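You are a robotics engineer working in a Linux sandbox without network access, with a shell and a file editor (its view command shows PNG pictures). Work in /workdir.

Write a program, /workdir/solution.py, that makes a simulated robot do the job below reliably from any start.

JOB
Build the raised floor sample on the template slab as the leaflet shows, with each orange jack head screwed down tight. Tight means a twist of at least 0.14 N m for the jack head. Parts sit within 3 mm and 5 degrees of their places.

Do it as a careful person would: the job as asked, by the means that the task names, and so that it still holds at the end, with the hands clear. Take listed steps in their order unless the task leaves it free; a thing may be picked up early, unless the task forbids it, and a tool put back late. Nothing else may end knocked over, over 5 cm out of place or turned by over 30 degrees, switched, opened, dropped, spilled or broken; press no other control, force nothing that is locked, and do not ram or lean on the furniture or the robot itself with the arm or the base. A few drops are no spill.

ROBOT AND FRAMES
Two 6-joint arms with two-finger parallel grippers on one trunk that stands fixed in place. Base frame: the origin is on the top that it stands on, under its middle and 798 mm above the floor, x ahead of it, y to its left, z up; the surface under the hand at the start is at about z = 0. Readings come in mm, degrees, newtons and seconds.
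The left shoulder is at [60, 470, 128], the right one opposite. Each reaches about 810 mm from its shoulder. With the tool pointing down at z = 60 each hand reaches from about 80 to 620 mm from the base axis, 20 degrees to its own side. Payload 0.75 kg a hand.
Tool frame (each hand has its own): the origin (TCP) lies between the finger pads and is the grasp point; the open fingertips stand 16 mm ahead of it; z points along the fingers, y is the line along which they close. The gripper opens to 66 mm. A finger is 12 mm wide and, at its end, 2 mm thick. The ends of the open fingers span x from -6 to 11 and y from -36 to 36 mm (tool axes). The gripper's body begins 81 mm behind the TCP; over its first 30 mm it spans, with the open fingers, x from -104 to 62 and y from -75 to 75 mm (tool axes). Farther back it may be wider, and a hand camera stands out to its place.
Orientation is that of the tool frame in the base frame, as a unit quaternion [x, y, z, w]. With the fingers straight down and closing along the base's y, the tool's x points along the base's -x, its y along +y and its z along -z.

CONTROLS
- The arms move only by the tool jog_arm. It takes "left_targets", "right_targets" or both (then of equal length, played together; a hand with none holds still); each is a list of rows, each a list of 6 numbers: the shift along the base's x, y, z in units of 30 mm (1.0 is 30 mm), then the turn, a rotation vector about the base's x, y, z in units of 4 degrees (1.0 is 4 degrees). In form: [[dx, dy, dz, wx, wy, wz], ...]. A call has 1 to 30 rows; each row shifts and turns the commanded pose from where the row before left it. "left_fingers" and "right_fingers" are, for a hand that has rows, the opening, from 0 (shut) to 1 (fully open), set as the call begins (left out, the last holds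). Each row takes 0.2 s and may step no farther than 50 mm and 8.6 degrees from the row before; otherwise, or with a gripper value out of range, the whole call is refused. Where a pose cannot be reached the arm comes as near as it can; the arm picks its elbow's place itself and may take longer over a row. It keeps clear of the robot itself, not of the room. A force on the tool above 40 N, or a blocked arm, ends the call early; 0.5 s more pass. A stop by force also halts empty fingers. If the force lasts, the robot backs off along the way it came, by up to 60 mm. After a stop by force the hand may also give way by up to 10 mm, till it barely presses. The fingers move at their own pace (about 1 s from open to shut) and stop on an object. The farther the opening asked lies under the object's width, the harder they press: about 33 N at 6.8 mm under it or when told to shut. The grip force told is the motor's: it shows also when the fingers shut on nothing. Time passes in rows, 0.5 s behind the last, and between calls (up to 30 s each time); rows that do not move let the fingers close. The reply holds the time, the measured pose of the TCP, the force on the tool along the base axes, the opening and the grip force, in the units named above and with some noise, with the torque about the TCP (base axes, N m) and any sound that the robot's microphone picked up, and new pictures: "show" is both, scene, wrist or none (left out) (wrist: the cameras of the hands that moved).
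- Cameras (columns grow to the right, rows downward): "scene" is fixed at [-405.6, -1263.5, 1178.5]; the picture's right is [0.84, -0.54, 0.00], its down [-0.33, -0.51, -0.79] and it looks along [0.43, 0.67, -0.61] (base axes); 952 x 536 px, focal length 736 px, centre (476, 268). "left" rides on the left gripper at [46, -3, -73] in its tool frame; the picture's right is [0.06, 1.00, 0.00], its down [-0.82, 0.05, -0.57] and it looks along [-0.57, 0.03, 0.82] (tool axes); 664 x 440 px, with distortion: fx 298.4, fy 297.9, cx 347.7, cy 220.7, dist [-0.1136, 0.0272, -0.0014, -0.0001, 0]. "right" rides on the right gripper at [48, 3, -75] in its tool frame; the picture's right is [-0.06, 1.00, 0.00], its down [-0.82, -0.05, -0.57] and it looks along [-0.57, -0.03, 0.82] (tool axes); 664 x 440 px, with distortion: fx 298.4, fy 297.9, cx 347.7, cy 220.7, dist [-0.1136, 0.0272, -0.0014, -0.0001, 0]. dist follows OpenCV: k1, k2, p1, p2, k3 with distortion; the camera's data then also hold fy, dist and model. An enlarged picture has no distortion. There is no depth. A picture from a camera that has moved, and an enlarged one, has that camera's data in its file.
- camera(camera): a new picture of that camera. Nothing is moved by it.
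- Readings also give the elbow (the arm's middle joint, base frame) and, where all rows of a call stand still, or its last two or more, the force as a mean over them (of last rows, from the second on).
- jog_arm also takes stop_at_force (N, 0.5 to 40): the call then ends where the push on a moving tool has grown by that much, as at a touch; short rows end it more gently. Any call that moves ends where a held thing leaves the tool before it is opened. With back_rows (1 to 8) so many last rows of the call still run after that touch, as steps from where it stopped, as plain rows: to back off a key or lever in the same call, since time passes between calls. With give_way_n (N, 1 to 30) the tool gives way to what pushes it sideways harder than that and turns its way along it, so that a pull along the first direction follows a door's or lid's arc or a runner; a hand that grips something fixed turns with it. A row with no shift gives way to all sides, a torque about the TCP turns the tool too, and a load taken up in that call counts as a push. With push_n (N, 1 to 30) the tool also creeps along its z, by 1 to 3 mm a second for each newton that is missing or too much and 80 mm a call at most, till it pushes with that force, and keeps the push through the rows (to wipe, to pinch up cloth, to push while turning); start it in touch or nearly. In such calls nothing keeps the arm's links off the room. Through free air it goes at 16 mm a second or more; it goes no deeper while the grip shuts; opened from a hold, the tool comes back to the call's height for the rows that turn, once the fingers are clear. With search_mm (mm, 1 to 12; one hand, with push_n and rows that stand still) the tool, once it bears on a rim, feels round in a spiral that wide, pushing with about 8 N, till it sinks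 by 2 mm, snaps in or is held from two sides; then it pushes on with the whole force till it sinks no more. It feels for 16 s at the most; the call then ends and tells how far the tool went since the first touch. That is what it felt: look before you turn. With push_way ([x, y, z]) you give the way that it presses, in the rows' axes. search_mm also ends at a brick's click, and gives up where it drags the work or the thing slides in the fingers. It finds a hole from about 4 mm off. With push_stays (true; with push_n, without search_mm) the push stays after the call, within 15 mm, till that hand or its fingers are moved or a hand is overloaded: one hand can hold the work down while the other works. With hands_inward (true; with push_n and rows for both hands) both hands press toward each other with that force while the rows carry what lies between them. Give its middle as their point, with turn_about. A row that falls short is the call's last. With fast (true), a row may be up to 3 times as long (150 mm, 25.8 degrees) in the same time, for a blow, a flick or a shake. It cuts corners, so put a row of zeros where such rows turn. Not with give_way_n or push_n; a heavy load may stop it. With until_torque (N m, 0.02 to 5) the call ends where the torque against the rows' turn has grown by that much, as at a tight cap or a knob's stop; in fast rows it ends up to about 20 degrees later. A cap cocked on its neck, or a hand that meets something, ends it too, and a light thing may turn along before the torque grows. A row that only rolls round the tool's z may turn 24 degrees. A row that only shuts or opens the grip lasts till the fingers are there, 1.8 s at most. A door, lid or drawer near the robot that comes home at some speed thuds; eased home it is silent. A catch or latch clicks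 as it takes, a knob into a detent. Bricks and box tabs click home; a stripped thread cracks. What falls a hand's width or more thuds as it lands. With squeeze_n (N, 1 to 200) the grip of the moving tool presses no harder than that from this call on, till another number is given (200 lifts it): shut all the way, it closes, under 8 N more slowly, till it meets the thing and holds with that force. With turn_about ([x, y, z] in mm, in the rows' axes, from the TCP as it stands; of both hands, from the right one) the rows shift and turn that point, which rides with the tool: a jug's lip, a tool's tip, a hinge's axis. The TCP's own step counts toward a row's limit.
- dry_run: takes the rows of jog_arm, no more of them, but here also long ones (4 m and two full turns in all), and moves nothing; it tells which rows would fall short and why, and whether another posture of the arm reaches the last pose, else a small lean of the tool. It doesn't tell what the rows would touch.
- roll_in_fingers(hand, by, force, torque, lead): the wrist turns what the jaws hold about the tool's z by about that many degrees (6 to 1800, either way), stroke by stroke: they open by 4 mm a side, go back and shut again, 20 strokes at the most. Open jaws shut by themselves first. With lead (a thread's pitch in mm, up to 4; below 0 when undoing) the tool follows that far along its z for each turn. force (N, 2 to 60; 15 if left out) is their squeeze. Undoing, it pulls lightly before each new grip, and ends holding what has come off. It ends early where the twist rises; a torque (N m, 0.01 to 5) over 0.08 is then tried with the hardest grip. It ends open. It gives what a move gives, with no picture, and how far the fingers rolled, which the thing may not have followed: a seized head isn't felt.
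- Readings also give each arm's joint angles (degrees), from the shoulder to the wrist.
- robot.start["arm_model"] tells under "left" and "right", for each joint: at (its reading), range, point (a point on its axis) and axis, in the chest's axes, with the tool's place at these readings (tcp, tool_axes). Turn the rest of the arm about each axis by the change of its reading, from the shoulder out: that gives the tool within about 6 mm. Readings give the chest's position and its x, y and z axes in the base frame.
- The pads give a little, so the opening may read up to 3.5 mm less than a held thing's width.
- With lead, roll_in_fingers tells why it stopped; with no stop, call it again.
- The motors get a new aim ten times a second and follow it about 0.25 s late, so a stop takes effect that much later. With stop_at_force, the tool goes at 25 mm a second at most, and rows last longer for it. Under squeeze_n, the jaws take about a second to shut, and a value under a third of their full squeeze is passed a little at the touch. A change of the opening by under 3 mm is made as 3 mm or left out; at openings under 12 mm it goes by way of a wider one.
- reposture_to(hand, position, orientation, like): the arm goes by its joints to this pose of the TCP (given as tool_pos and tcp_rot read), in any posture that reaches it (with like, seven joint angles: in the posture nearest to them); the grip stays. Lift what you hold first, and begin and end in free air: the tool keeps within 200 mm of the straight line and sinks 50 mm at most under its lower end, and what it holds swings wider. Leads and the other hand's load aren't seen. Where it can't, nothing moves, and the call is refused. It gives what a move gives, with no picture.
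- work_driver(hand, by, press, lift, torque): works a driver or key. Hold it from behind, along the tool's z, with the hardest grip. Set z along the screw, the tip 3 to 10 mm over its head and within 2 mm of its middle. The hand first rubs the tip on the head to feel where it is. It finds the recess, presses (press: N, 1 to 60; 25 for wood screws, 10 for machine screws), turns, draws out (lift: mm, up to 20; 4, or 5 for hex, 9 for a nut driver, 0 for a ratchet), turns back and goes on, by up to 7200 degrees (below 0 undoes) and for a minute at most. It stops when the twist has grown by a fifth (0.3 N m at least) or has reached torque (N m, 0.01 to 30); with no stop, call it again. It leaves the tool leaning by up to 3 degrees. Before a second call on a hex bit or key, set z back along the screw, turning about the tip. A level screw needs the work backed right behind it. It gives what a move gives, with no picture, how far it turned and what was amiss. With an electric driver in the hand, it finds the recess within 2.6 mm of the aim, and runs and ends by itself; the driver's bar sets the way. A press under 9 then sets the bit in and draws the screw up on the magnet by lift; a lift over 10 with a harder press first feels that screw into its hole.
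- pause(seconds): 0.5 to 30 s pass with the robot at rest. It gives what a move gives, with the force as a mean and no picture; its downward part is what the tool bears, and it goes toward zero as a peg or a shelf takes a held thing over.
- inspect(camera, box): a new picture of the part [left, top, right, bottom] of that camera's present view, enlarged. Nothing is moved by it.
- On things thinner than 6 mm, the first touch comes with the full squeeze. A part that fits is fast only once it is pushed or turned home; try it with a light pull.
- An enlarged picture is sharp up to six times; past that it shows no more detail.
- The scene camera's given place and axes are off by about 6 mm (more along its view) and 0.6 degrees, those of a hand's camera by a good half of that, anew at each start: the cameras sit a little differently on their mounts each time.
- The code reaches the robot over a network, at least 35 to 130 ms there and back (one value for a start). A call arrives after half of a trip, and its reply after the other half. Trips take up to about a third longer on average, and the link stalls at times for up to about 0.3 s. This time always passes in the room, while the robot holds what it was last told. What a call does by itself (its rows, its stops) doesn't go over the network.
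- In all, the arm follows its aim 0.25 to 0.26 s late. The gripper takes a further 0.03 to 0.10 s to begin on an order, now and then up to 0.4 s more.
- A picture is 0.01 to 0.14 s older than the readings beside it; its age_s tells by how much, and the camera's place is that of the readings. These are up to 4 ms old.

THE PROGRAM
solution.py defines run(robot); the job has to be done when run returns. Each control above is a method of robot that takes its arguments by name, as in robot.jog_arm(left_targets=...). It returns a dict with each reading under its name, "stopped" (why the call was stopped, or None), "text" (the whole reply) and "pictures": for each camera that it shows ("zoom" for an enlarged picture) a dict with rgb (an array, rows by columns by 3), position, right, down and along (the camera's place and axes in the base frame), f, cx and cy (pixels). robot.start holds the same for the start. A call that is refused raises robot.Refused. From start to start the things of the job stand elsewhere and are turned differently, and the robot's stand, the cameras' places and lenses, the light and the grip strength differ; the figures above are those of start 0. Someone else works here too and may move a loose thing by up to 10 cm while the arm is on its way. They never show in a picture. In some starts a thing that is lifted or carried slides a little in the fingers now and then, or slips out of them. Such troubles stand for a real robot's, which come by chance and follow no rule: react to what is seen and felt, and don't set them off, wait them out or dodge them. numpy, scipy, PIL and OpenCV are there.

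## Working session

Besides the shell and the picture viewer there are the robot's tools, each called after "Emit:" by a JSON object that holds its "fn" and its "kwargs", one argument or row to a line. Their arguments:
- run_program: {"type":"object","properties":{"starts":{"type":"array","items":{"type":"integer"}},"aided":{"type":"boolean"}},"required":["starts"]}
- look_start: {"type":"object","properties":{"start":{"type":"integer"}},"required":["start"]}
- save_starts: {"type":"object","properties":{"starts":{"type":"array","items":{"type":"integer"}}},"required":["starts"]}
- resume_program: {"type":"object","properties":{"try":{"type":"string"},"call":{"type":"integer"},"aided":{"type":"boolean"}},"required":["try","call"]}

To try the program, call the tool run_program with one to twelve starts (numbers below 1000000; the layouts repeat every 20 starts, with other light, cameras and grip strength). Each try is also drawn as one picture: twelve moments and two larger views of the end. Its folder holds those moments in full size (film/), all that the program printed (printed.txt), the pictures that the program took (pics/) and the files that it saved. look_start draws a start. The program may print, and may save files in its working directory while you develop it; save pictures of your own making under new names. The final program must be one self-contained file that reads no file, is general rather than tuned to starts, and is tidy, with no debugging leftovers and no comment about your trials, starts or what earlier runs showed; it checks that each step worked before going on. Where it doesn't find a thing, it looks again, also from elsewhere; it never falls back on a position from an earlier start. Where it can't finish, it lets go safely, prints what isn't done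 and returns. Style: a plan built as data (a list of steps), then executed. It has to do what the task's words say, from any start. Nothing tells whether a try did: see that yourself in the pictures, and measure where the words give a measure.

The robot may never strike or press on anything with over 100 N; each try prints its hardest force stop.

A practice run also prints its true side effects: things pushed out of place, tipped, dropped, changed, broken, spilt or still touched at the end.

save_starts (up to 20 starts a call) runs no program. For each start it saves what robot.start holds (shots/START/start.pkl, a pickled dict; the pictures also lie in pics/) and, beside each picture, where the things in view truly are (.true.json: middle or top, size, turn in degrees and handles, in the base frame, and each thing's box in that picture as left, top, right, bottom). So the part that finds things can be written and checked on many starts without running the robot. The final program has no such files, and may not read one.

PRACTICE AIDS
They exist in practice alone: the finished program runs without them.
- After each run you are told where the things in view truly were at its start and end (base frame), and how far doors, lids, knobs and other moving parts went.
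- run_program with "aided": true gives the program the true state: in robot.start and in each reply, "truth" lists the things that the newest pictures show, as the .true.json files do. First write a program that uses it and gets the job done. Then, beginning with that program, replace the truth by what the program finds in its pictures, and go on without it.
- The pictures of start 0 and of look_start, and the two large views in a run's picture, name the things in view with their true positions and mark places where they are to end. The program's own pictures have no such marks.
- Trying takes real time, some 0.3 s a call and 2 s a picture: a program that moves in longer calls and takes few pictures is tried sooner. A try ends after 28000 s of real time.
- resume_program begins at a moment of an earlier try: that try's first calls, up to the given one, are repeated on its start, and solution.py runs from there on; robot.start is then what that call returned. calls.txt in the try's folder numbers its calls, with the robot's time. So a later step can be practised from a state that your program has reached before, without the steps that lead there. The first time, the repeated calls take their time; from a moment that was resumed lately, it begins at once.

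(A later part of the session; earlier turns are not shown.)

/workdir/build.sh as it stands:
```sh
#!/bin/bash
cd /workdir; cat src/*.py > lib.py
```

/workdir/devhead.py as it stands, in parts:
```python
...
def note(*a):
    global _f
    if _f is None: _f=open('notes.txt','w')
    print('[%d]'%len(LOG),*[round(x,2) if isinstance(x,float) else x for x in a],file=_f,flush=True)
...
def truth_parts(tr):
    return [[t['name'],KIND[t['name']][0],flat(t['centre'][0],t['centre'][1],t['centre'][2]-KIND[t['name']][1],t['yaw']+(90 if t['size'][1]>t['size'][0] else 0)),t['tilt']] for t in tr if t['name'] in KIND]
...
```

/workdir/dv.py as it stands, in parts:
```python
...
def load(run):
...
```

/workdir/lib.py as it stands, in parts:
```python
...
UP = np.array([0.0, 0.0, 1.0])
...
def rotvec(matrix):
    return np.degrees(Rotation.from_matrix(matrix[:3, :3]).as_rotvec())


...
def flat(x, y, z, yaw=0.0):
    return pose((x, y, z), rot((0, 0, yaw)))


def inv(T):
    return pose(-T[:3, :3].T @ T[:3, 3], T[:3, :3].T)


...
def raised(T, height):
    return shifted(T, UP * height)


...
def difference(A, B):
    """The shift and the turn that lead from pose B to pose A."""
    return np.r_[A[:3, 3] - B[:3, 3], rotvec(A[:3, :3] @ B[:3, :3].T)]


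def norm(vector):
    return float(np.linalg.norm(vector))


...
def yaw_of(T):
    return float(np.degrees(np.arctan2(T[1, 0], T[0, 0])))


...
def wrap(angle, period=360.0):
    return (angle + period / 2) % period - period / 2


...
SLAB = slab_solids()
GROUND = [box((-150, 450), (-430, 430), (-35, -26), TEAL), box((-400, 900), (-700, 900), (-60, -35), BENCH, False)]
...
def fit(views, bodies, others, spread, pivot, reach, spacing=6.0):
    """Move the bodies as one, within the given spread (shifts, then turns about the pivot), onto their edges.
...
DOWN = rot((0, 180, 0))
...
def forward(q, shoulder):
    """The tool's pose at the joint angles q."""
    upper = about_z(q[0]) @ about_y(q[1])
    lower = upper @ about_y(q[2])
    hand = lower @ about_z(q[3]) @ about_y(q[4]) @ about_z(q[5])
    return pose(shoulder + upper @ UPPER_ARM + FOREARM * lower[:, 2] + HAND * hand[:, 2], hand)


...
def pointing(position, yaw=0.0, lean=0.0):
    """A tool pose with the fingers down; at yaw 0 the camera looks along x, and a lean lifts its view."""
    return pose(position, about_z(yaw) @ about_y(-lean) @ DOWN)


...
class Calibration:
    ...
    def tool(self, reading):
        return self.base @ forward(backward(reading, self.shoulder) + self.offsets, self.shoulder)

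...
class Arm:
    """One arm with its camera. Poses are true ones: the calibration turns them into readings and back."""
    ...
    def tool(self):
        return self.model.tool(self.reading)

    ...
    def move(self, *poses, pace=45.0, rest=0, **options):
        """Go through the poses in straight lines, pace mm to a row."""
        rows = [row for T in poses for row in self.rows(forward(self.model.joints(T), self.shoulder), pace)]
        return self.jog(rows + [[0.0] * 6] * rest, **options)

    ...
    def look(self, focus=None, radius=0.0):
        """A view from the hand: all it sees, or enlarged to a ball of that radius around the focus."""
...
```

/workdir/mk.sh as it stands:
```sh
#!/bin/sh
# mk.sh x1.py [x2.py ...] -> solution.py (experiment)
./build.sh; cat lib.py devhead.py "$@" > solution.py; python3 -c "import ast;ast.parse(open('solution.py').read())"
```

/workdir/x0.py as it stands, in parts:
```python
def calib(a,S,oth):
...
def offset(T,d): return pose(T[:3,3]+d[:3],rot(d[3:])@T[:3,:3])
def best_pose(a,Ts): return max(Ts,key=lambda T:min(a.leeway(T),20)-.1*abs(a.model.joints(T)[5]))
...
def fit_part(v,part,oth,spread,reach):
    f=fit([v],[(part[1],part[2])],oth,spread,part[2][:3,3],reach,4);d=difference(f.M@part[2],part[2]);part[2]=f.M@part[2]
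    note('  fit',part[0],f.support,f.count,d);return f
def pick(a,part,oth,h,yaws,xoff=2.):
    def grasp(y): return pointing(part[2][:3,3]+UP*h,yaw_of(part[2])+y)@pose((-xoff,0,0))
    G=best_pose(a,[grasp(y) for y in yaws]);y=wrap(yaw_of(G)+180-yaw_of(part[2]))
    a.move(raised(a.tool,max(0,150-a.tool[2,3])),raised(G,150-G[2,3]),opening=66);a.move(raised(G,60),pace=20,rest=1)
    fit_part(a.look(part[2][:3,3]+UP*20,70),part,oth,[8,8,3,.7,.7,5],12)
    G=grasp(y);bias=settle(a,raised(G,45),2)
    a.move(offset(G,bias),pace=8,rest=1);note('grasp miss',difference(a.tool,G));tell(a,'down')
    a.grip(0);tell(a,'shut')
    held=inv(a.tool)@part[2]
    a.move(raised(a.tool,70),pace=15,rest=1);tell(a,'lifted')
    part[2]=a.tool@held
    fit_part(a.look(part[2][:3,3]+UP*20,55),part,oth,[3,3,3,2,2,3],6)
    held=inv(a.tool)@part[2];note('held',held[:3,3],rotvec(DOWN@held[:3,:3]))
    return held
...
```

```bash
cd /workdir; python3 - <<'E'
import pickle,numpy as np
np.set_printoptions(suppress=True,precision=2,linewidth=200)
o=pickle.load(open('runs/009_start4/id.pkl','rb'));q0=o[0][1]
print(q0)
for t,c,q,F in o[:49]: print(t,round((c-q0)[1],2),'q',q-q0,'lag',q-c)
E
```

```text
[ 56.89  12.78  94.14   0.    73.08 -33.11]
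6.3 0.0 q [-0.65  0.02 -0.74  0.98  1.35 -0.6 ] lag [-0.65  0.02 -0.74  0.98  1.35 -0.6 ]
7.0 0.25 q [-0.62  0.04 -0.68  1.1   1.25 -0.6 ] lag [-0.79 -0.21 -0.43  0.85  1.   -0.85]
7.8 0.5 q [-0.26  0.35 -0.78  1.31  1.46 -0.22] lag [-0.61 -0.15 -0.28  0.81  0.96 -0.72]
8.5 0.75 q [ 0.1   0.48 -0.78  1.35  1.43  0.05] lag [-0.43 -0.27 -0.03  0.6   0.68 -0.7 ]
9.3 1.0 q [ 0.27  0.85 -0.84  1.64  1.87  0.14] lag [-0.43 -0.15  0.16  0.64  0.87 -0.86]
10.1 1.25 q [ 0.25  0.91 -0.93  2.14  1.92  0.47] lag [-0.63 -0.34  0.32  0.89  0.67 -0.78]
10.9 1.5 q [ 0.56  1.08 -1.01  2.41  1.88  0.79] lag [-0.49 -0.42  0.49  0.91  0.38 -0.71]
11.7 1.75 q [ 0.61  1.45 -1.45  2.42  2.53  1.01] lag [-0.62 -0.3   0.3   0.67  0.78 -0.74]
12.4 2.0 q [ 0.86  1.57 -1.54  2.78  2.41  1.24] lag [-0.54 -0.43  0.46  0.78  0.41 -0.76]
13.2 2.0 q [ 0.86  1.58 -1.58  2.78  2.43  1.25] lag [-0.54 -0.42  0.42  0.78  0.43 -0.75]
13.9 2.0 q [ 0.87  1.59 -1.61  2.78  2.46  1.25] lag [-0.53 -0.41  0.39  0.78  0.46 -0.75]
14.9 2.0 q [ 0.87  1.62 -1.65  2.78  2.47  1.17] lag [-0.53 -0.38  0.35  0.78  0.47 -0.83]
15.7 2.0 q [ 0.88  1.63 -1.68  2.78  2.5   1.18] lag [-0.52 -0.37  0.32  0.78  0.5  -0.82]
16.4 2.0 q [ 0.88  1.65 -1.71  2.78  2.5   1.19] lag [-0.52 -0.35  0.29  0.78  0.5  -0.81]
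17.2 1.75 q [ 0.89  1.63 -1.71  2.78  2.52  1.2 ] lag [-0.33 -0.12  0.04  1.03  0.77 -0.55]
17.9 1.5 q [ 0.7   1.62 -1.72  2.77  2.56  0.85] lag [-0.35  0.12 -0.22  1.27  1.06 -0.65]
18.7 1.25 q [ 0.54  1.64 -1.71  2.46  2.25  0.77] lag [-0.33  0.39 -0.46  1.21  1.   -0.48]
19.4 1.0 q [ 0.38  1.61 -1.59  2.04  2.01  0.3 ] lag [-0.32  0.61 -0.59  1.04  1.01 -0.7 ]
20.2 0.75 q [ 0.19  1.6  -1.53  2.04  1.97  0.03] lag [-0.34  0.85 -0.78  1.29  1.22 -0.72]
20.9 0.5 q [-0.14  1.57 -1.05  1.89  1.45 -0.27] lag [-0.49  1.07 -0.55  1.39  0.95 -0.77]
21.7 0.25 q [-0.19  1.36 -0.85  1.39  1.44 -0.42] lag [-0.37  1.11 -0.6   1.14  1.19 -0.67]
22.4 0.0 q [-0.29  1.05 -0.54  1.06  1.03 -0.44] lag [-0.29  1.05 -0.54  1.06  1.03 -0.44]
23.2 -0.25 q [-0.53  0.78 -0.37  0.96  0.7  -1.13] lag [-0.35  1.03 -0.62  1.21  0.95 -0.88]
24.0 -0.5 q [-0.74  0.52 -0.09  0.79  0.47 -1.29] lag [-0.39  1.02 -0.59  1.29  0.97 -0.79]
24.8 -0.75 q [-0.85  0.42 -0.1   0.27  0.45 -1.42] lag [-0.32  1.17 -0.85  1.02  1.2  -0.67]
25.7 -1.0 q [-1.09  0.23  0.05  0.23  0.26 -1.8 ] lag [-0.39  1.23 -0.95  1.23  1.26 -0.8 ]
26.5 -1.25 q [-1.15 -0.2   0.7   0.02 -0.39 -1.8 ] lag [-0.27  1.05 -0.55  1.27  0.86 -0.55]
27.5 -1.5 q [-1.36 -0.29  0.7  -0.49 -0.44 -2.03] lag [-0.31  1.21 -0.8   1.01  1.06 -0.53]
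28.3 -1.75 q [-1.63 -0.37  0.81 -0.49 -0.48 -2.45] lag [-0.4   1.38 -0.94  1.26  1.27 -0.7 ]
29.1 -2.0 q [-1.7  -0.94  1.41 -0.6  -1.07 -2.49] lag [-0.3   1.06 -0.59  1.4   0.93 -0.49]
29.8 -2.0 q [-1.69 -0.97  1.44 -0.6  -1.08 -2.48] lag [-0.29  1.03 -0.56  1.4   0.92 -0.48]
30.6 -2.0 q [-1.7  -0.98  1.47 -0.6  -1.08 -2.49] lag [-0.3   1.02 -0.53  1.4   0.92 -0.49]
31.3 -2.0 q [-1.71 -1.    1.49 -0.6  -1.09 -2.5 ] lag [-0.31  1.   -0.51  1.4   0.91 -0.5 ]
32.1 -2.0 q [-1.72 -1.02  1.49 -0.6  -1.08 -2.51] lag [-0.32  0.98 -0.51  1.4   0.92 -0.51]
32.8 -2.0 q [-1.86 -1.01  1.54 -0.6  -1.13 -2.65] lag [-0.46  0.99 -0.46  1.4   0.87 -0.65]
33.6 -1.75 q [-1.86 -1.01  1.53 -0.6  -1.12 -2.57] lag [-0.63  0.74 -0.22  1.15  0.63 -0.82]
34.3 -1.5 q [-1.73 -1.03  1.47 -0.36 -1.08 -2.51] lag [-0.68  0.47 -0.03  1.14  0.42 -1.01]
35.2 -1.25 q [-1.54 -1.03  1.29 -0.4  -0.43 -2.39] lag [-0.66  0.22  0.04  0.85  0.82 -1.14]
36.0 -1.0 q [-1.29 -1.    1.24 -0.28 -0.43 -2.1 ] lag [-0.59  0.    0.24  0.72  0.57 -1.1 ]
36.7 -0.75 q [-1.17 -0.91  1.1   0.1  -0.32 -1.6 ] lag [-0.64 -0.16  0.35  0.85  0.43 -0.85]
37.6 -0.5 q [-0.9  -0.58  0.71  0.42  0.14 -1.35] lag [-0.55 -0.08  0.21  0.92  0.64 -0.85]
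38.3 -0.25 q [-0.88 -0.4   0.56  0.6   0.43 -1.38] lag [-0.7  -0.15  0.31  0.85  0.68 -1.13]
39.1 0.0 q [-0.7  -0.29  0.48  0.98  0.44 -0.66] lag [-0.7  -0.29  0.48  0.98  0.44 -0.66]
42.6 0.0 q [-0.7  -0.23  0.38  1.1   0.46 -0.69] lag [-0.7  -0.23  0.38  1.1   0.46 -0.69]
46.2 0.0 q [-0.66 -0.17  0.25  1.1   0.53 -0.65] lag [-0.66 -0.17  0.25  1.1   0.53 -0.65]
49.8 0.0 q [-0.65 -0.1   0.11  1.1   0.6  -0.64] lag [-0.65 -0.1   0.11  1.1   0.6  -0.64]
53.3 0.0 q [-0.68 -0.13  0.14  1.2   0.47 -0.7 ] lag [-0.68 -0.13  0.14  1.2   0.47 -0.7 ]
54.1 0.58 q [-0.59  0.18  0.14  0.4   0.42 -0.38] lag [-0.59 -0.39 -0.09  1.18  0.42 -0.65]
54.8 0.35 q [-0.62  0.26  0.07  0.42  0.52 -0.58] lag [-0.32 -0.08 -0.12  0.69  0.5  -0.79]
```

```bash
cd /workdir; cat > t18.py <<'E'
from lib import *
import pickle
np.set_printoptions(suppress=True,precision=2,linewidth=200)
o=pickle.load(open('runs/009_start4/id.pkl','rb'));n=len(o)//2;Sh=np.array([60,-470,128.])
for part in(o[:n],o[n:]):
    t=np.array([x[0] for x in part]);c=np.array([x[1] for x in part]);q=np.array([x[2] for x in part]);R=[]
    for j in range(6):
        def res(p):
            off,band,rate=p;e=c[1:,j]+off-q[:-1,j];over=np.sign(e)*np.maximum(np.abs(e)-band,0)
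            return q[1:,j]-(q[:-1,j]+over+(e-over)*(1-np.exp(-rate*np.diff(t))))
        s=least_squares(res,[np.mean(q[:,j]-c[:,j]),.3,.05]);R.append(s.fun);mv=np.abs(np.diff(q[:,j]))>.1
        print(j,'off band rate',s.x,'rms moving',s.fun[mv].std().round(2),'still',s.fun[~mv].std().round(2))
    print(np.corrcoef(R))
for x in o[n:n+32]:
    C,Q=forward(x[1],Sh),forward(x[2],Sh);print(x[0],difference(C,forward(o[n][1],Sh)),difference(Q,C),x[2]-x[1],x[3])
E
python3 t18.py
```

```text
0 off band rate [-0.46  0.16 -0.05] rms moving 0.1 still 0.06
1 off band rate [0.39 0.75 0.05] rms moving 0.13 still 0.06
2 off band rate [-0.12  0.55  0.1 ] rms moving 0.17 still 0.06
3 off band rate [1.04 0.27 0.31] rms moving 0.13 still 0.09
4 off band rate [0.77 0.25 0.06] rms moving 0.17 still 0.09
5 off band rate [-0.73  0.36  1.27] rms moving 0.18 still 0.12
[[ 1.    0.08  0.02 -0.38 -0.04  0.42]
 [ 0.08  1.   -0.6   0.01  0.47 -0.12]
 [ 0.02 -0.6   1.    0.08 -0.63  0.14]
 [-0.38  0.01  0.08  1.   -0.18 -0.29]
 [-0.04  0.47 -0.63 -0.18  1.   -0.11]
 [ 0.42 -0.12  0.14 -0.29 -0.11  1.  ]]
0 off band rate [0.14 0.19 0.12] rms moving 0.08 still 0.06
1 off band rate [0.2  0.95 0.02] rms moving 0.19 still 0.07
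2 off band rate [1.16 0.53 0.08] rms moving 0.32 still 0.12
3 off band rate [-0.23  0.34  0.6 ] rms moving 0.16 still 0.11
4 off band rate [-0.52  0.29  0.1 ] rms moving 0.25 still 0.09
5 off band rate [0.08 0.17 0.13] rms moving 0.17 still 0.09
[[ 1.   -0.05  0.07 -0.49 -0.17  0.43]
 [-0.05  1.   -0.68  0.08  0.63  0.04]
 [ 0.07 -0.68  1.   -0.12 -0.8  -0.07]
 [-0.49  0.08 -0.12  1.    0.08 -0.32]
 [-0.17  0.63 -0.8   0.08  1.    0.02]
 [ 0.43  0.04 -0.07 -0.32  0.02  1.  ]]
95.4 [0. 0. 0. 0. 0. 0.] [-4.   -0.1  -1.3  -0.11  0.23  0.46] [ 0.28 -0.52  1.17  0.1  -0.42 -0.18] [-4.3, -5.6, -1.7]
96.2 [-1.94  1.59 -1.03 -0.03  0.35 -0.08] [-1.86 -1.49 -0.87 -0.08 -0.12  0.31] [ 0.11 -0.68  1.39 -0.15 -0.72 -0.2 ] [-0.9, -0.6, 0.5]
97.0 [-3.89  3.17 -2.05 -0.07  0.7  -0.15] [-0.81 -2.77 -1.85 -0.39 -0.13 -0.19] [ 0.01 -0.54  1.32 -0.35 -0.56  0.2 ] [-5.6, -5.9, -1.4]
97.7 [-5.85  4.74 -3.07 -0.1   1.06 -0.23] [-0.45 -2.44 -1.53 -0.36 -0.48 -0.11] [ 0.09 -0.66  1.47 -0.6  -0.84  0.21] [-4.6, -5.5, -1.4]
98.5 [-7.81  6.3  -4.08 -0.14  1.41 -0.3 ] [-0.29 -2.7  -1.22 -0.2  -0.26 -0.04] [-0.04 -0.67  1.43 -0.33 -0.77 -0.  ] [-2.8, -3.1, -0.9]
99.2 [-9.79  7.85 -5.1  -0.18  1.76 -0.37] [-0.21 -3.15 -1.5  -0.39 -0.38  0.04] [ 0.01 -0.69  1.51 -0.54 -0.77 -0.03] [-4.8, -6.6, -1.0]
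100.0 [-11.77   9.38  -6.1   -0.23   2.11  -0.44] [-0.13 -2.38 -1.7  -0.12 -0.16 -0.01] [-0.08 -0.57  1.36 -0.2  -0.79 -0.08] [-4.1, -4.7, -1.6]
100.7 [-13.77  10.91  -7.11  -0.28   2.46  -0.51] [-0.13 -2.81 -1.29 -0.41 -0.17  0.07] [-0.03 -0.44  1.05 -0.39 -0.38 -0.1 ] [-3.9, -6.2, -2.1]
101.5 [-15.77  12.42  -8.11  -0.33   2.81  -0.58] [-0.03 -2.92 -0.69 -0.36 -0.52  0.14] [ 0.04 -0.72  1.42 -0.63 -0.74 -0.1 ] [-3.9, -4.8, -1.0]
102.2 [-15.77  12.42  -8.11  -0.33   2.81  -0.58] [-0.03 -2.82 -0.79 -0.36 -0.52  0.14] [ 0.05 -0.7   1.4  -0.63 -0.74 -0.1 ] [-2.7, -3.2, 0.3]
103.0 [-15.77  12.42  -8.11  -0.33   2.81  -0.58] [-0.03 -2.72 -0.79 -0.36 -0.52  0.14] [ 0.06 -0.67  1.36 -0.63 -0.72 -0.09] [-2.7, -2.1, -0.2]
103.7 [-15.77  12.42  -8.11  -0.33   2.81  -0.58] [-0.13 -2.72 -0.79 -0.36 -0.52  0.14] [ 0.06 -0.69  1.39 -0.63 -0.73 -0.08] [-1.5, -3.0, -0.7]
104.5 [-15.77  12.42  -8.11  -0.33   2.81  -0.58] [-0.13 -2.62 -0.89 -0.36 -0.52  0.14] [ 0.07 -0.67  1.37 -0.63 -0.73 -0.08] [-2.0, -3.1, -0.4]
105.2 [-15.77  12.42  -8.11  -0.33   2.81  -0.58] [-0.13 -2.52 -0.89 -0.36 -0.52  0.14] [ 0.08 -0.65  1.32 -0.63 -0.72 -0.07] [-0.6, -1.5, -1.2]
106.0 [-13.77  10.91  -7.11  -0.28   2.46  -0.51] [-2.13 -1.01 -1.89 -0.41 -0.17  0.07] [ 0.25 -0.4   1.07 -0.38 -0.47  0.18] [-1.4, -1.7, 0.1]
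106.8 [-11.77   9.38  -6.1   -0.23   2.11  -0.44] [-2.33 -0.08 -3.1  -0.46 -0.04  0.11] [ 0.31 -0.1   0.77 -0.32 -0.35  0.19] [2.0, 1.8, 1.6]
107.5 [-9.79  7.85 -5.1  -0.18  1.76 -0.37] [-1.81 -0.05 -4.3  -0.5   0.19  0.04] [ 0.21  0.2   0.47 -0.16 -0.16  0.17] [2.2, 2.8, 0.6]
108.3 [-7.81  6.3  -4.08 -0.14  1.41 -0.3 ] [-2.89  0.9  -5.72 -0.54  0.43 -0.04] [ 0.3   0.41  0.37 -0.01 -0.09  0.34] [2.8, 4.1, 1.3]
109.0 [-5.85  4.74 -3.07 -0.1   1.06 -0.23] [-1.95  0.06 -9.83 -0.81  0.32  0.01] [ 0.26  0.56  0.88 -0.26 -0.61  0.26] [4.5, 6.3, 0.8]
109.8 [-3.89  3.17 -2.05 -0.07  0.7  -0.15] [ -2.11   0.33 -10.85  -0.85   0.67  -0.07] [ 0.2   0.85  0.55 -0.02 -0.32  0.27] [4.1, 4.1, 0.1]
110.6 [-1.94  1.59 -1.03 -0.03  0.35 -0.08] [ -2.36   0.11 -14.07  -1.23   0.57  -0.15] [ 0.33  1.01  0.88 -0.34 -0.59  0.49] [5.2, 6.7, 0.0]
111.4 [0. 0. 0. 0. 0. 0.] [ -3.     0.6  -13.7   -1.15   0.57  -0.11] [ 0.4   0.93  0.95 -0.29 -0.64  0.52] [5.5, 6.4, 0.7]
112.2 [ 1.93 -1.6   1.03  0.03 -0.35  0.08] [ -3.33   0.5  -14.73  -1.17   0.92  -0.2 ] [ 0.32  1.1   0.85 -0.04 -0.45  0.52] [2.3, 3.6, -1.0]
112.9 [ 3.85 -3.22  2.07  0.06 -0.7   0.16] [ -3.25   0.52 -13.17  -1.09   1.05   0.3 ] [ 0.27  1.11  0.54  0.09 -0.14 -0.03] [5.5, 6.4, 1.2]
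113.7 [ 5.76 -4.85  3.1   0.08 -1.06  0.24] [ -3.66   1.55 -13.5   -1.     1.17   0.21] [ 0.32  1.26  0.33  0.24 -0.07  0.1 ] [5.6, 7.6, 0.5]
114.4 [ 7.66 -6.48  4.15  0.1  -1.41  0.32] [ -3.26   1.18 -13.95  -1.37   0.95   0.24] [ 0.41  1.38  0.2  -0.17  0.08  0.17] [4.9, 6.2, 0.9]
115.2 [ 9.55 -8.13  5.19  0.12 -1.76  0.4 ] [ -2.95   1.23 -13.79  -1.16   1.19   0.16] [0.27 1.43 0.07 0.14 0.15 0.11] [5.1, 5.6, 0.9]
115.9 [11.43 -9.79  6.24  0.14 -2.12  0.48] [ -2.93   0.69 -13.34  -0.94   1.08   0.07] [ 0.21  1.09  0.61  0.19 -0.27  0.14] [6.0, 6.3, 0.5]
116.7 [ 13.3  -11.46   7.3    0.15  -2.47   0.57] [ -3.1    1.16 -14.2   -1.3    1.09  -0.02] [ 0.35  1.42  0.17 -0.04  0.11  0.37] [2.8, 3.8, -0.3]
117.4 [ 15.16 -13.14   8.36   0.16  -2.82   0.65] [ -1.76   0.34 -13.66  -1.08   1.1   -0.11] [ 0.13  1.33  0.23  0.1  -0.01  0.23] [4.9, 4.9, -0.3]
118.2 [ 15.16 -13.14   8.36   0.16  -2.82   0.65] [ -1.76   0.24 -13.46  -1.08   1.1   -0.11] [0.12 1.31 0.23 0.1  0.01 0.22] [4.9, 6.4, 0.4]
118.9 [ 15.16 -13.14   8.36   0.16  -2.82   0.65] [ -1.76   0.24 -13.36  -1.08   0.98  -0.11] [ 0.15  1.23  0.35  0.02 -0.11  0.26] [5.0, 5.3, 0.2]
```

```bash
cd /workdir
cat > x4.py <<'E'
def lower(a,T,rim,bias,step=2.,gain=.7,top=14,verbose=False):
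    """T tool pose at goal; rim: height above the goal where contact may come"""
    a.move(raised(offset(T,bias),rim+top+10),pace=20);level=rim+top-4
    a.move(raised(offset(T,bias),level),pace=5);lags=[];hist=[]
    while True:
        miss=difference(a.tool,T);lag=miss[2]-level;hist.append(miss[[0,1,2,5]].round(1).tolist()+[round(a.reply[a.name+'_wrist_force'][2])])
        free=np.median(lags[-4:]) if lags else lag
        if miss[2]>rim+1.5: lags.append(lag)
        elif lag-free>2.5: break
        if miss[2]>rim+.5:
            k=gain*np.array([1,1,0,.7,.7,.7]);bias-=k*miss
        level-=step
        a.move(raised(offset(T,bias),level),pace=5)
    note('      ',hist if verbose else hist[-7:])
    return miss
def main(robot):
    tr=robot.start['truth'];c=[t for t in tr if t['name']=='template slab'][0]['centre'];S=flat(c[0],c[1],35)
    parts=truth_parts(tr)
    L,R=Arm(robot,'left'),Arm(robot,'right')
    L.move(pointing((250,420,300),-20))
    scene=lambda *no:[(p[1],p[2]) for p in parts if not any(p is q for q in no)]+[(GROUND,S)]
    a=R;calib(a,S,scene())
    part=[p for p in parts if p[0]=='jack foot' and p[2][1,3]<c[1]][0]
    held=pick(a,part,scene(part)+[(SLAB,S)],26,(0,90,180,270));res=[]
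    for trial in range(8):
        px=(-60,60)[trial%2]
        goal=best_pose(a,[S@flat(px,-95,-6,y)@inv(held) for y in(0,90,180,270) if abs(wrap(yaw_of(S@flat(px,-95,-6,y)@inv(held))+180-90))<20])@held
        a.move(raised(a.tool,40),raised(goal@inv(held),50));a.move(raised(goal@inv(held),22),pace=8,rest=1);bias=np.zeros(6);t0=a.reply['time_s']
        for peck in range(5):
            v=a.look();part[2]=a.tool@held
            f=fit([v],[(part[1],part[2])],scene(part)+[(SLAB,S)],[2,2,2,3,3,3],part[2][:3,3],5,4);part[2]=f.M@part[2];held=inv(a.tool)@part[2]
            g=fit([v],[(SLAB,S)],scene(),[2,2,1,.3,.3,.4],goal[:3,3],5,4);seen=g.M@goal
            d=difference(part[2],seen);note('trial',trial,'peck',peck,round(f.support,2),round(g.support,2),int(g.count),'off',d,'held',held[:3,3],rotvec(DOWN@held[:3,:3]),'slab',difference(seen,goal))
            if d[2]<1.5: break
            lower(a,seen@inv(held),6,bias,verbose=peck==0 and trial<2)
        res.append((peck,round(a.reply['time_s']-t0)))
    note(res)
E
./mk.sh x0.py x4.py
```

```text
(no output)
```

Emit:
{"fn": "run_program", "kwargs": {
  "starts": [4],
  "aided": true
}}

```text
start 4: the program ran to its end; ended at 183 s after 209 calls; force stops 0; side effects: rf slab is still touched; picture: runs/010_start4/film.png
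truly, at the start (base frame, mm): jack foot middle [478.0, 251.0, 29.0], turned -89.0 degrees; jack foot middle [368.0, -293.0, 29.0], turned -95.0 degrees; jack foot middle [285.0, 255.0, 29.0], turned -90.0 degrees; jack foot middle [269.0, -317.0, 29.0], turned 134.0 degrees; pine batten middle [350.0, -225.0, 31.0], turned 0.0 degrees; drilled floorboard middle [530.0, -140.0, 17.0], turned 0.0 degrees; pine batten middle [350.0, 165.0, 31.0], turned 0.0 degrees; drilled floorboard middle [530.0, 80.0, 17.0], turned 0.0 degrees; jack head middle [507.0, 348.0, 35.0], turned 38.0 degrees; jack head middle [513.0, -370.0, 35.0], turned 81.0 degrees; jack head middle [400.0, 262.0, 35.0], turned -162.0 degrees; jack head middle [320.0, -411.0, 35.0], turned 25.0 degrees; template slab middle [345.0, -30.0, 22.0], turned -90.0 degrees; teal work board middle [495.0, -30.0, 5.0], turned -90.0 degrees; leaflet middle [684.0, -30.0, 142.0], turned -90.0 degrees
truly, at the end (base frame, mm): jack foot middle [478.0, 251.0, 29.0], turned -89.0 degrees; jack foot middle [398.0, -367.0, 29.0], turned -98.0 degrees; jack foot middle [285.0, 255.0, 29.0], turned -90.0 degrees; jack foot middle [269.0, -317.0, 29.0], turned 134.0 degrees; pine batten middle [350.0, -225.0, 31.0], turned 0.0 degrees; drilled floorboard middle [530.0, -140.0, 17.0], turned 0.0 degrees; pine batten middle [350.0, 165.0, 31.0], turned 0.0 degrees; drilled floorboard middle [530.0, 80.0, 17.0], turned 0.0 degrees; jack head middle [507.0, 348.0, 35.0], turned 38.0 degrees; jack head middle [400.0, 262.0, 35.0], turned -162.0 degrees; jack head middle [320.0, -411.0, 35.0], turned 25.0 degrees; template slab middle [345.0, -30.0, 22.0], turned -90.0 degrees; teal work board middle [495.0, -30.0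, 5.0], turned -90.0 degrees; leaflet middle [684.0, -30.0, 142.0], turned -90.0 degrees
```

```bash
cd /workdir; tail -n +18 runs/010_start4/notes.txt | sed 's/, / /g'
```

```text
[28] trial 0 peck 0 0.38 0.79 105 off [ 5.  -3.6 25.  -1.6  0.6  0.3] held [ 5.9 -2.5 24.5] [ -1.6   1.4 -88.8] slab [-0.3  0.1  0.2 -0.1 -0.1 -0. ]
[46]        [[0.7 -2.3 16.8 0.3 2] [1.1 -0.9 16.3 -0.2 2] [0.5 -0.5 14.5 0.2 1] [0.3 -0.3 13.4 0.2 1] [-0.2 -0.1 11.3 -0.4 2] [-0.3 -0.1 9.3 -0.2 1] [0.1 0.4 8.0 0.1 1] [0.4 1.2 6.0 0.1 2] [0.4 0.9 4.1 0.1 2] [0.2 0.8 1.8 0.1 1] [0.4 1.1 -0.8 0.0 1] [0.1 0.4 -3.1 0.0 2] [0.2 0.8 -4.7 0.0 2] [-0.0 0.7 -5.6 0.0 1] [0.2 1.0 -8.4 0.0 1] [0.2 1.0 -8.6 0.0 11] [0.2 0.9 -8.6 0.1 15]]
[47] trial 0 peck 1 0.17 0.77 149 off [ 1.3  2.2 -8.3 -0.5 -0.8  0.1] held [ 5.6 -2.2 24.4] [ -2.5   1.3 -88.8] slab [-0.2 -0.1  0.5 -0.   0.   0. ]
[50] trial 1 peck 0 0.42 0.69 131 off [ 5.1 -4.3 26.   0.   0.   0.1] held [ 7.9 -3.6 23.6] [ -3.4   0.9 -88.6] slab [-0.1 -0.4  0.1 -0.1  0.2  0. ]
[66]        [[1.8 -2.2 18.4 -0.1 2] [0.6 -1.1 14.6 -0.0 1] [0.7 -0.6 12.3 0.2 2] [-0.6 0.2 10.5 0.0 1] [-0.5 0.3 9.3 -0.0 2] [-0.6 0.4 8.0 -0.0 1] [-0.1 0.4 6.2 0.1 2] [-0.5 0.3 4.8 0.0 1] [-0.2 0.4 2.3 0.0 2] [-0.2 0.5 1.1 0.0 2] [-0.2 0.3 -1.0 0.0 2] [-0.1 0.4 -3.2 0.0 1] [0.0 0.4 -5.6 0.0 2] [0.4 0.4 -6.7 0.1 1] [0.1 0.4 -7.7 0.1 7]]
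[67] trial 1 peck 1 0.17 0.77 144 off [ 2.2  1.1 -7.7 -0.1  1.4  0.1] held [ 7.8 -4.3 23.4] [ -2.8   2.  -88.6] slab [ 0.  -0.1  0.4 -0.  -0.1 -0. ]
[70] trial 2 peck 0 0.29 0.77 103 off [ 4.6 -4.  24.7 -1.4  0.   0.7] held [11.4 -5.6 24.1] [ -5.4   2.6 -88. ] slab [-0.1 -0.2  0.  -0.1 -0.1 -0. ]
[88]        [[0.1 -0.5 -0.3 -0.1 2] [0.4 0.0 -2.2 -0.1 2] [0.2 -0.7 -4.1 -0.0 2] [0.4 -0.5 -6.7 -0.0 1] [0.3 -0.8 -8.2 -0.1 5] [0.3 -0.8 -8.2 -0.1 10] [0.3 -0.8 -8.3 -0.1 15]]
[89] trial 2 peck 1 0.11 0.73 201 off [ 1.5  1.3 -8.  -2.3 -0.8 -0.1] held [10.2 -5.2 23.6] [ -7.6   3.9 -87.9] slab [-0.1  0.1  0.3  0.   0.1  0. ]
[92] trial 3 peck 0 0.41 0.73 123 off [ 4.6 -4.6 24.1 -0.1 -0.8 -0.1] held [14.  -6.6 23.4] [ -9.3   3.1 -87.9] slab [ 0.3  0.   0.1 -0.   0.2  0. ]
[109]        [[-0.8 0.3 1.2 0.2 2] [-1.0 -0.1 -2.1 0.2 1] [-0.6 0.3 -3.1 0.4 1] [-0.4 0.4 -5.3 0.2 1] [-0.5 0.3 -7.5 0.2 2] [-0.7 0.5 -8.7 0.2 8] [-0.6 0.5 -8.7 0.2 11]]
[110] trial 3 peck 1 0.06 0.8 186 off [ 0.9  2.3 -8.4 -1.3 -0.5  0.3] held [13.2 -6.2 23.2] [-11.    3.7 -87.8] slab [-0.1 -0.3  0.4  0.1 -0.1 -0. ]
[113] trial 4 peck 0 0.31 0.73 126 off [ 6.1 -5.1 25.9 -2.2  0.   0.5] held [17.6 -9.  22.9] [-13.8   4.9 -87.5] slab [ 0.2 -0.2  0.3  0.1 -0.1  0. ]
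[131]        [[-0.3 1.2 -0.5 0.2 1] [0.1 1.5 -1.5 0.2 2] [-0.2 1.1 -3.8 0.3 1] [-0.6 0.6 -6.1 0.3 2] [-0.5 0.6 -8.1 0.2 2] [-0.3 0.8 -9.4 0.2 6] [-0.3 0.8 -9.5 0.1 13]]
[132] trial 4 peck 1 0.05 0.77 191 off [ 0.3  2.7 -8.7 -1.9 -1.4  0.1] held [16.5 -8.  22.4] [-16.6   5.6 -87.2] slab [-0.  -0.2  0.3  0.   0.2  0.1]
[135] trial 5 peck 0 0.23 0.81 126 off [ 5.7  0.8 23.6  1.6 -1.3  0.6] held [ 15.9 -11.3  22.5] [-17.    2.8 -86.9] slab [ 0.1 -0.5  0.2 -0.   0.1  0. ]
[152]        [[-0.1 0.2 0.6 -0.1 2] [0.1 0.7 -1.8 -0.1 2] [-0.1 0.3 -3.7 -0.1 2] [-0.0 0.4 -6.0 -0.2 2] [-0.0 0.7 -7.3 0.0 2] [0.1 0.7 -9.4 -0.0 2] [0.1 0.6 -9.5 -0.0 7]]
[153] trial 5 peck 1 0.07 0.78 227 off [ 3.3  1.3 -9.7  0.3  2.2 -0.1] held [ 16.  -12.6  22.2] [-15.1   4.6 -87.2] slab [ 0.  -0.2  0.3  0.2 -0.   0. ]
[156] trial 6 peck 0 0.17 0.71 148 off [ 5.9 -0.7 25.9 -0.5  1.7  0. ] held [ 16.6 -13.6  22. ] [-15.2   6.  -87.7] slab [-0.2 -0.1  0.2  0.  -0.  -0. ]
[174]        [[-0.1 0.7 -0.2 -0.3 1] [-0.0 0.8 -2.0 -0.2 2] [-0.4 0.7 -4.5 -0.2 2] [-0.2 0.2 -6.2 -0.2 2] [-0.4 0.4 -8.4 0.1 2] [-0.5 0.5 -8.9 -0.1 8] [-0.4 0.5 -8.9 -0.2 13]]
[175] trial 6 peck 1 0.03 0.76 202 off [ 0.5  2.6 -8.3 -2.5 -1.4 -0.2] held [ 15.4 -13.   21.6] [-17.8   7.1 -87.5] slab [ 0.1 -0.2  0.5  0.1  0.2  0.1]
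[178] trial 7 peck 0 0.3 0.81 142 off [ 4.9  0.6 23.4 -0.8 -0.2 -0.1] held [ 15.  -14.7  22.9] [-19.5   7.1 -87.9] slab [ 0.  -0.   0.2 -0.   0.1  0.1]
[188]        [[1.3 -1.9 11.2 -0.2 1] [0.4 -0.1 11.1 -0.1 2] [-1.0 -0.6 5.9 0.1 1] [-0.7 -0.4 5.4 -0.0 1] [-0.9 -0.5 4.3 -0.0 2] [-0.7 -0.3 3.8 -0.0 2] [-0.4 -0.2 3.3 -0.1 2]]
[189] trial 7 peck 1 0.47 0.75 179 off [-1.7 -0.8  1.9  0.1 -0.6  0.2] held [ 17.3 -12.   24.1] [-19.6   6.9 -87.6] slab [0.2 0.  0.2 0.1 0.1 0.1]
[208]        [[-0.0 -1.0 -3.4 0.2 2] [0.4 -0.4 -5.9 0.2 2] [0.3 -0.3 -7.8 0.2 2] [-0.0 -0.7 -9.9 0.2 2] [0.2 -0.3 -11.7 -0.0 5] [0.3 -0.2 -11.8 0.1 7] [0.4 -0.2 -11.9 -0.1 14]]
[209] trial 7 peck 2 0.1 0.75 218 off [  3.5   0.6 -11.7  -0.4   1.8  -0.1] held [ 17.2 -13.5  23.6] [-18.7   8.6 -87.9] slab [ 0. -0. -0.  0.  0. -0.]
[209] [(1 14) (1 13) (1 14) (1 14) (1 14) (1 14) (1 14) (2 24)]
```

```bash
cd /workdir; python3 - <<'E'
s=open('x0.py').read()
s=s.replace("""    fit_part(a.look(part[2][:3,3]+UP*20,70),part,oth,[8,8,3,.7,.7,5],12)
""","""    a.robot.jog_arm(**{a.name+'_targets':[[0]*6]},show='scene')
    now=[q for q in truth_parts(a.robot.last_truth) if q[0]==part[0]];q=min(now,key=lambda q:norm(q[2][:3,3]-part[2][:3,3]))
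    if norm(q[2][:3,3]-part[2][:3,3])>8:
        note('moved');part[2]=q[2];G=best_pose(a,[grasp(y) for y in yaws]);y=wrap(yaw_of(G)+180-yaw_of(part[2]));a.move(raised(G,60),pace=20,rest=1)
    fit_part(a.look(part[2][:3,3]+UP*20,70),part,oth,[8,8,3,.7,.7,5],12)
""")
open('x0.py','w').write(s)
E
./mk.sh x0.py x4.py
```

```text
(no output)
```

Emit:
{"fn": "run_program", "kwargs": {
  "starts": [4],
  "aided": true
}}

```text
start 4: the program did not end by itself; ended at 11387 s after 3842 calls; force stops 3486, the hardest at 51 N; side effects: rf foot1 is still touched; picture: runs/011_start4/film.png
truly, at the start (base frame, mm): jack foot middle [478.0, 251.0, 29.0], turned -89.0 degrees; jack foot middle [368.0, -293.0, 29.0], turned -95.0 degrees; jack foot middle [285.0, 255.0, 29.0], turned -90.0 degrees; jack foot middle [269.0, -317.0, 29.0], turned 134.0 degrees; pine batten middle [350.0, -225.0, 31.0], turned 0.0 degrees; drilled floorboard middle [530.0, -140.0, 17.0], turned 0.0 degrees; pine batten middle [350.0, 165.0, 31.0], turned 0.0 degrees; drilled floorboard middle [530.0, 80.0, 17.0], turned 0.0 degrees; jack head middle [507.0, 348.0, 35.0], turned 38.0 degrees; jack head middle [513.0, -370.0, 35.0], turned 81.0 degrees; jack head middle [400.0, 262.0, 35.0], turned -162.0 degrees; jack head middle [320.0, -411.0, 35.0], turned 25.0 degrees; template slab middle [345.0, -30.0, 22.0], turned -90.0 degrees; teal work board middle [495.0, -30.0, 5.0], turned -90.0 degrees; leaflet middle [684.0, -30.0, 142.0], turned -90.0 degrees
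truly, at the end (base frame, mm): jack foot middle [478.0, 248.0, 29.0], turned -89.0 degrees; jack foot middle [403.0, -124.0, 55.0], turned 1.0 degrees; jack foot middle [285.0, 252.0, 29.0], turned -90.0 degrees; jack foot middle [269.0, -330.0, 29.0], turned 131.0 degrees; pine batten middle [346.0, -257.0, 31.0], turned 9.0 degrees; drilled floorboard middle [530.0, -143.0, 17.0], turned 0.0 degrees; pine batten middle [350.0, 162.0, 31.0], turned 0.0 degrees; drilled floorboard middle [530.0, 77.0, 17.0], turned 0.0 degrees; jack head middle [507.0, 345.0, 35.0], turned 38.0 degrees; jack head middle [400.0, 259.0, 35.0], turned -162.0 degrees; jack head middle [320.0, -414.0, 35.0], turned 25.0 degrees; template slab middle [332.0, -55.0, 22.0], turned -92.0 degrees; teal work board middle [494.0, -33.0, 5.0], turned -90.0 degrees; leaflet middle [683.0, -33.0, 142.0], turned -90.0 degrees
```

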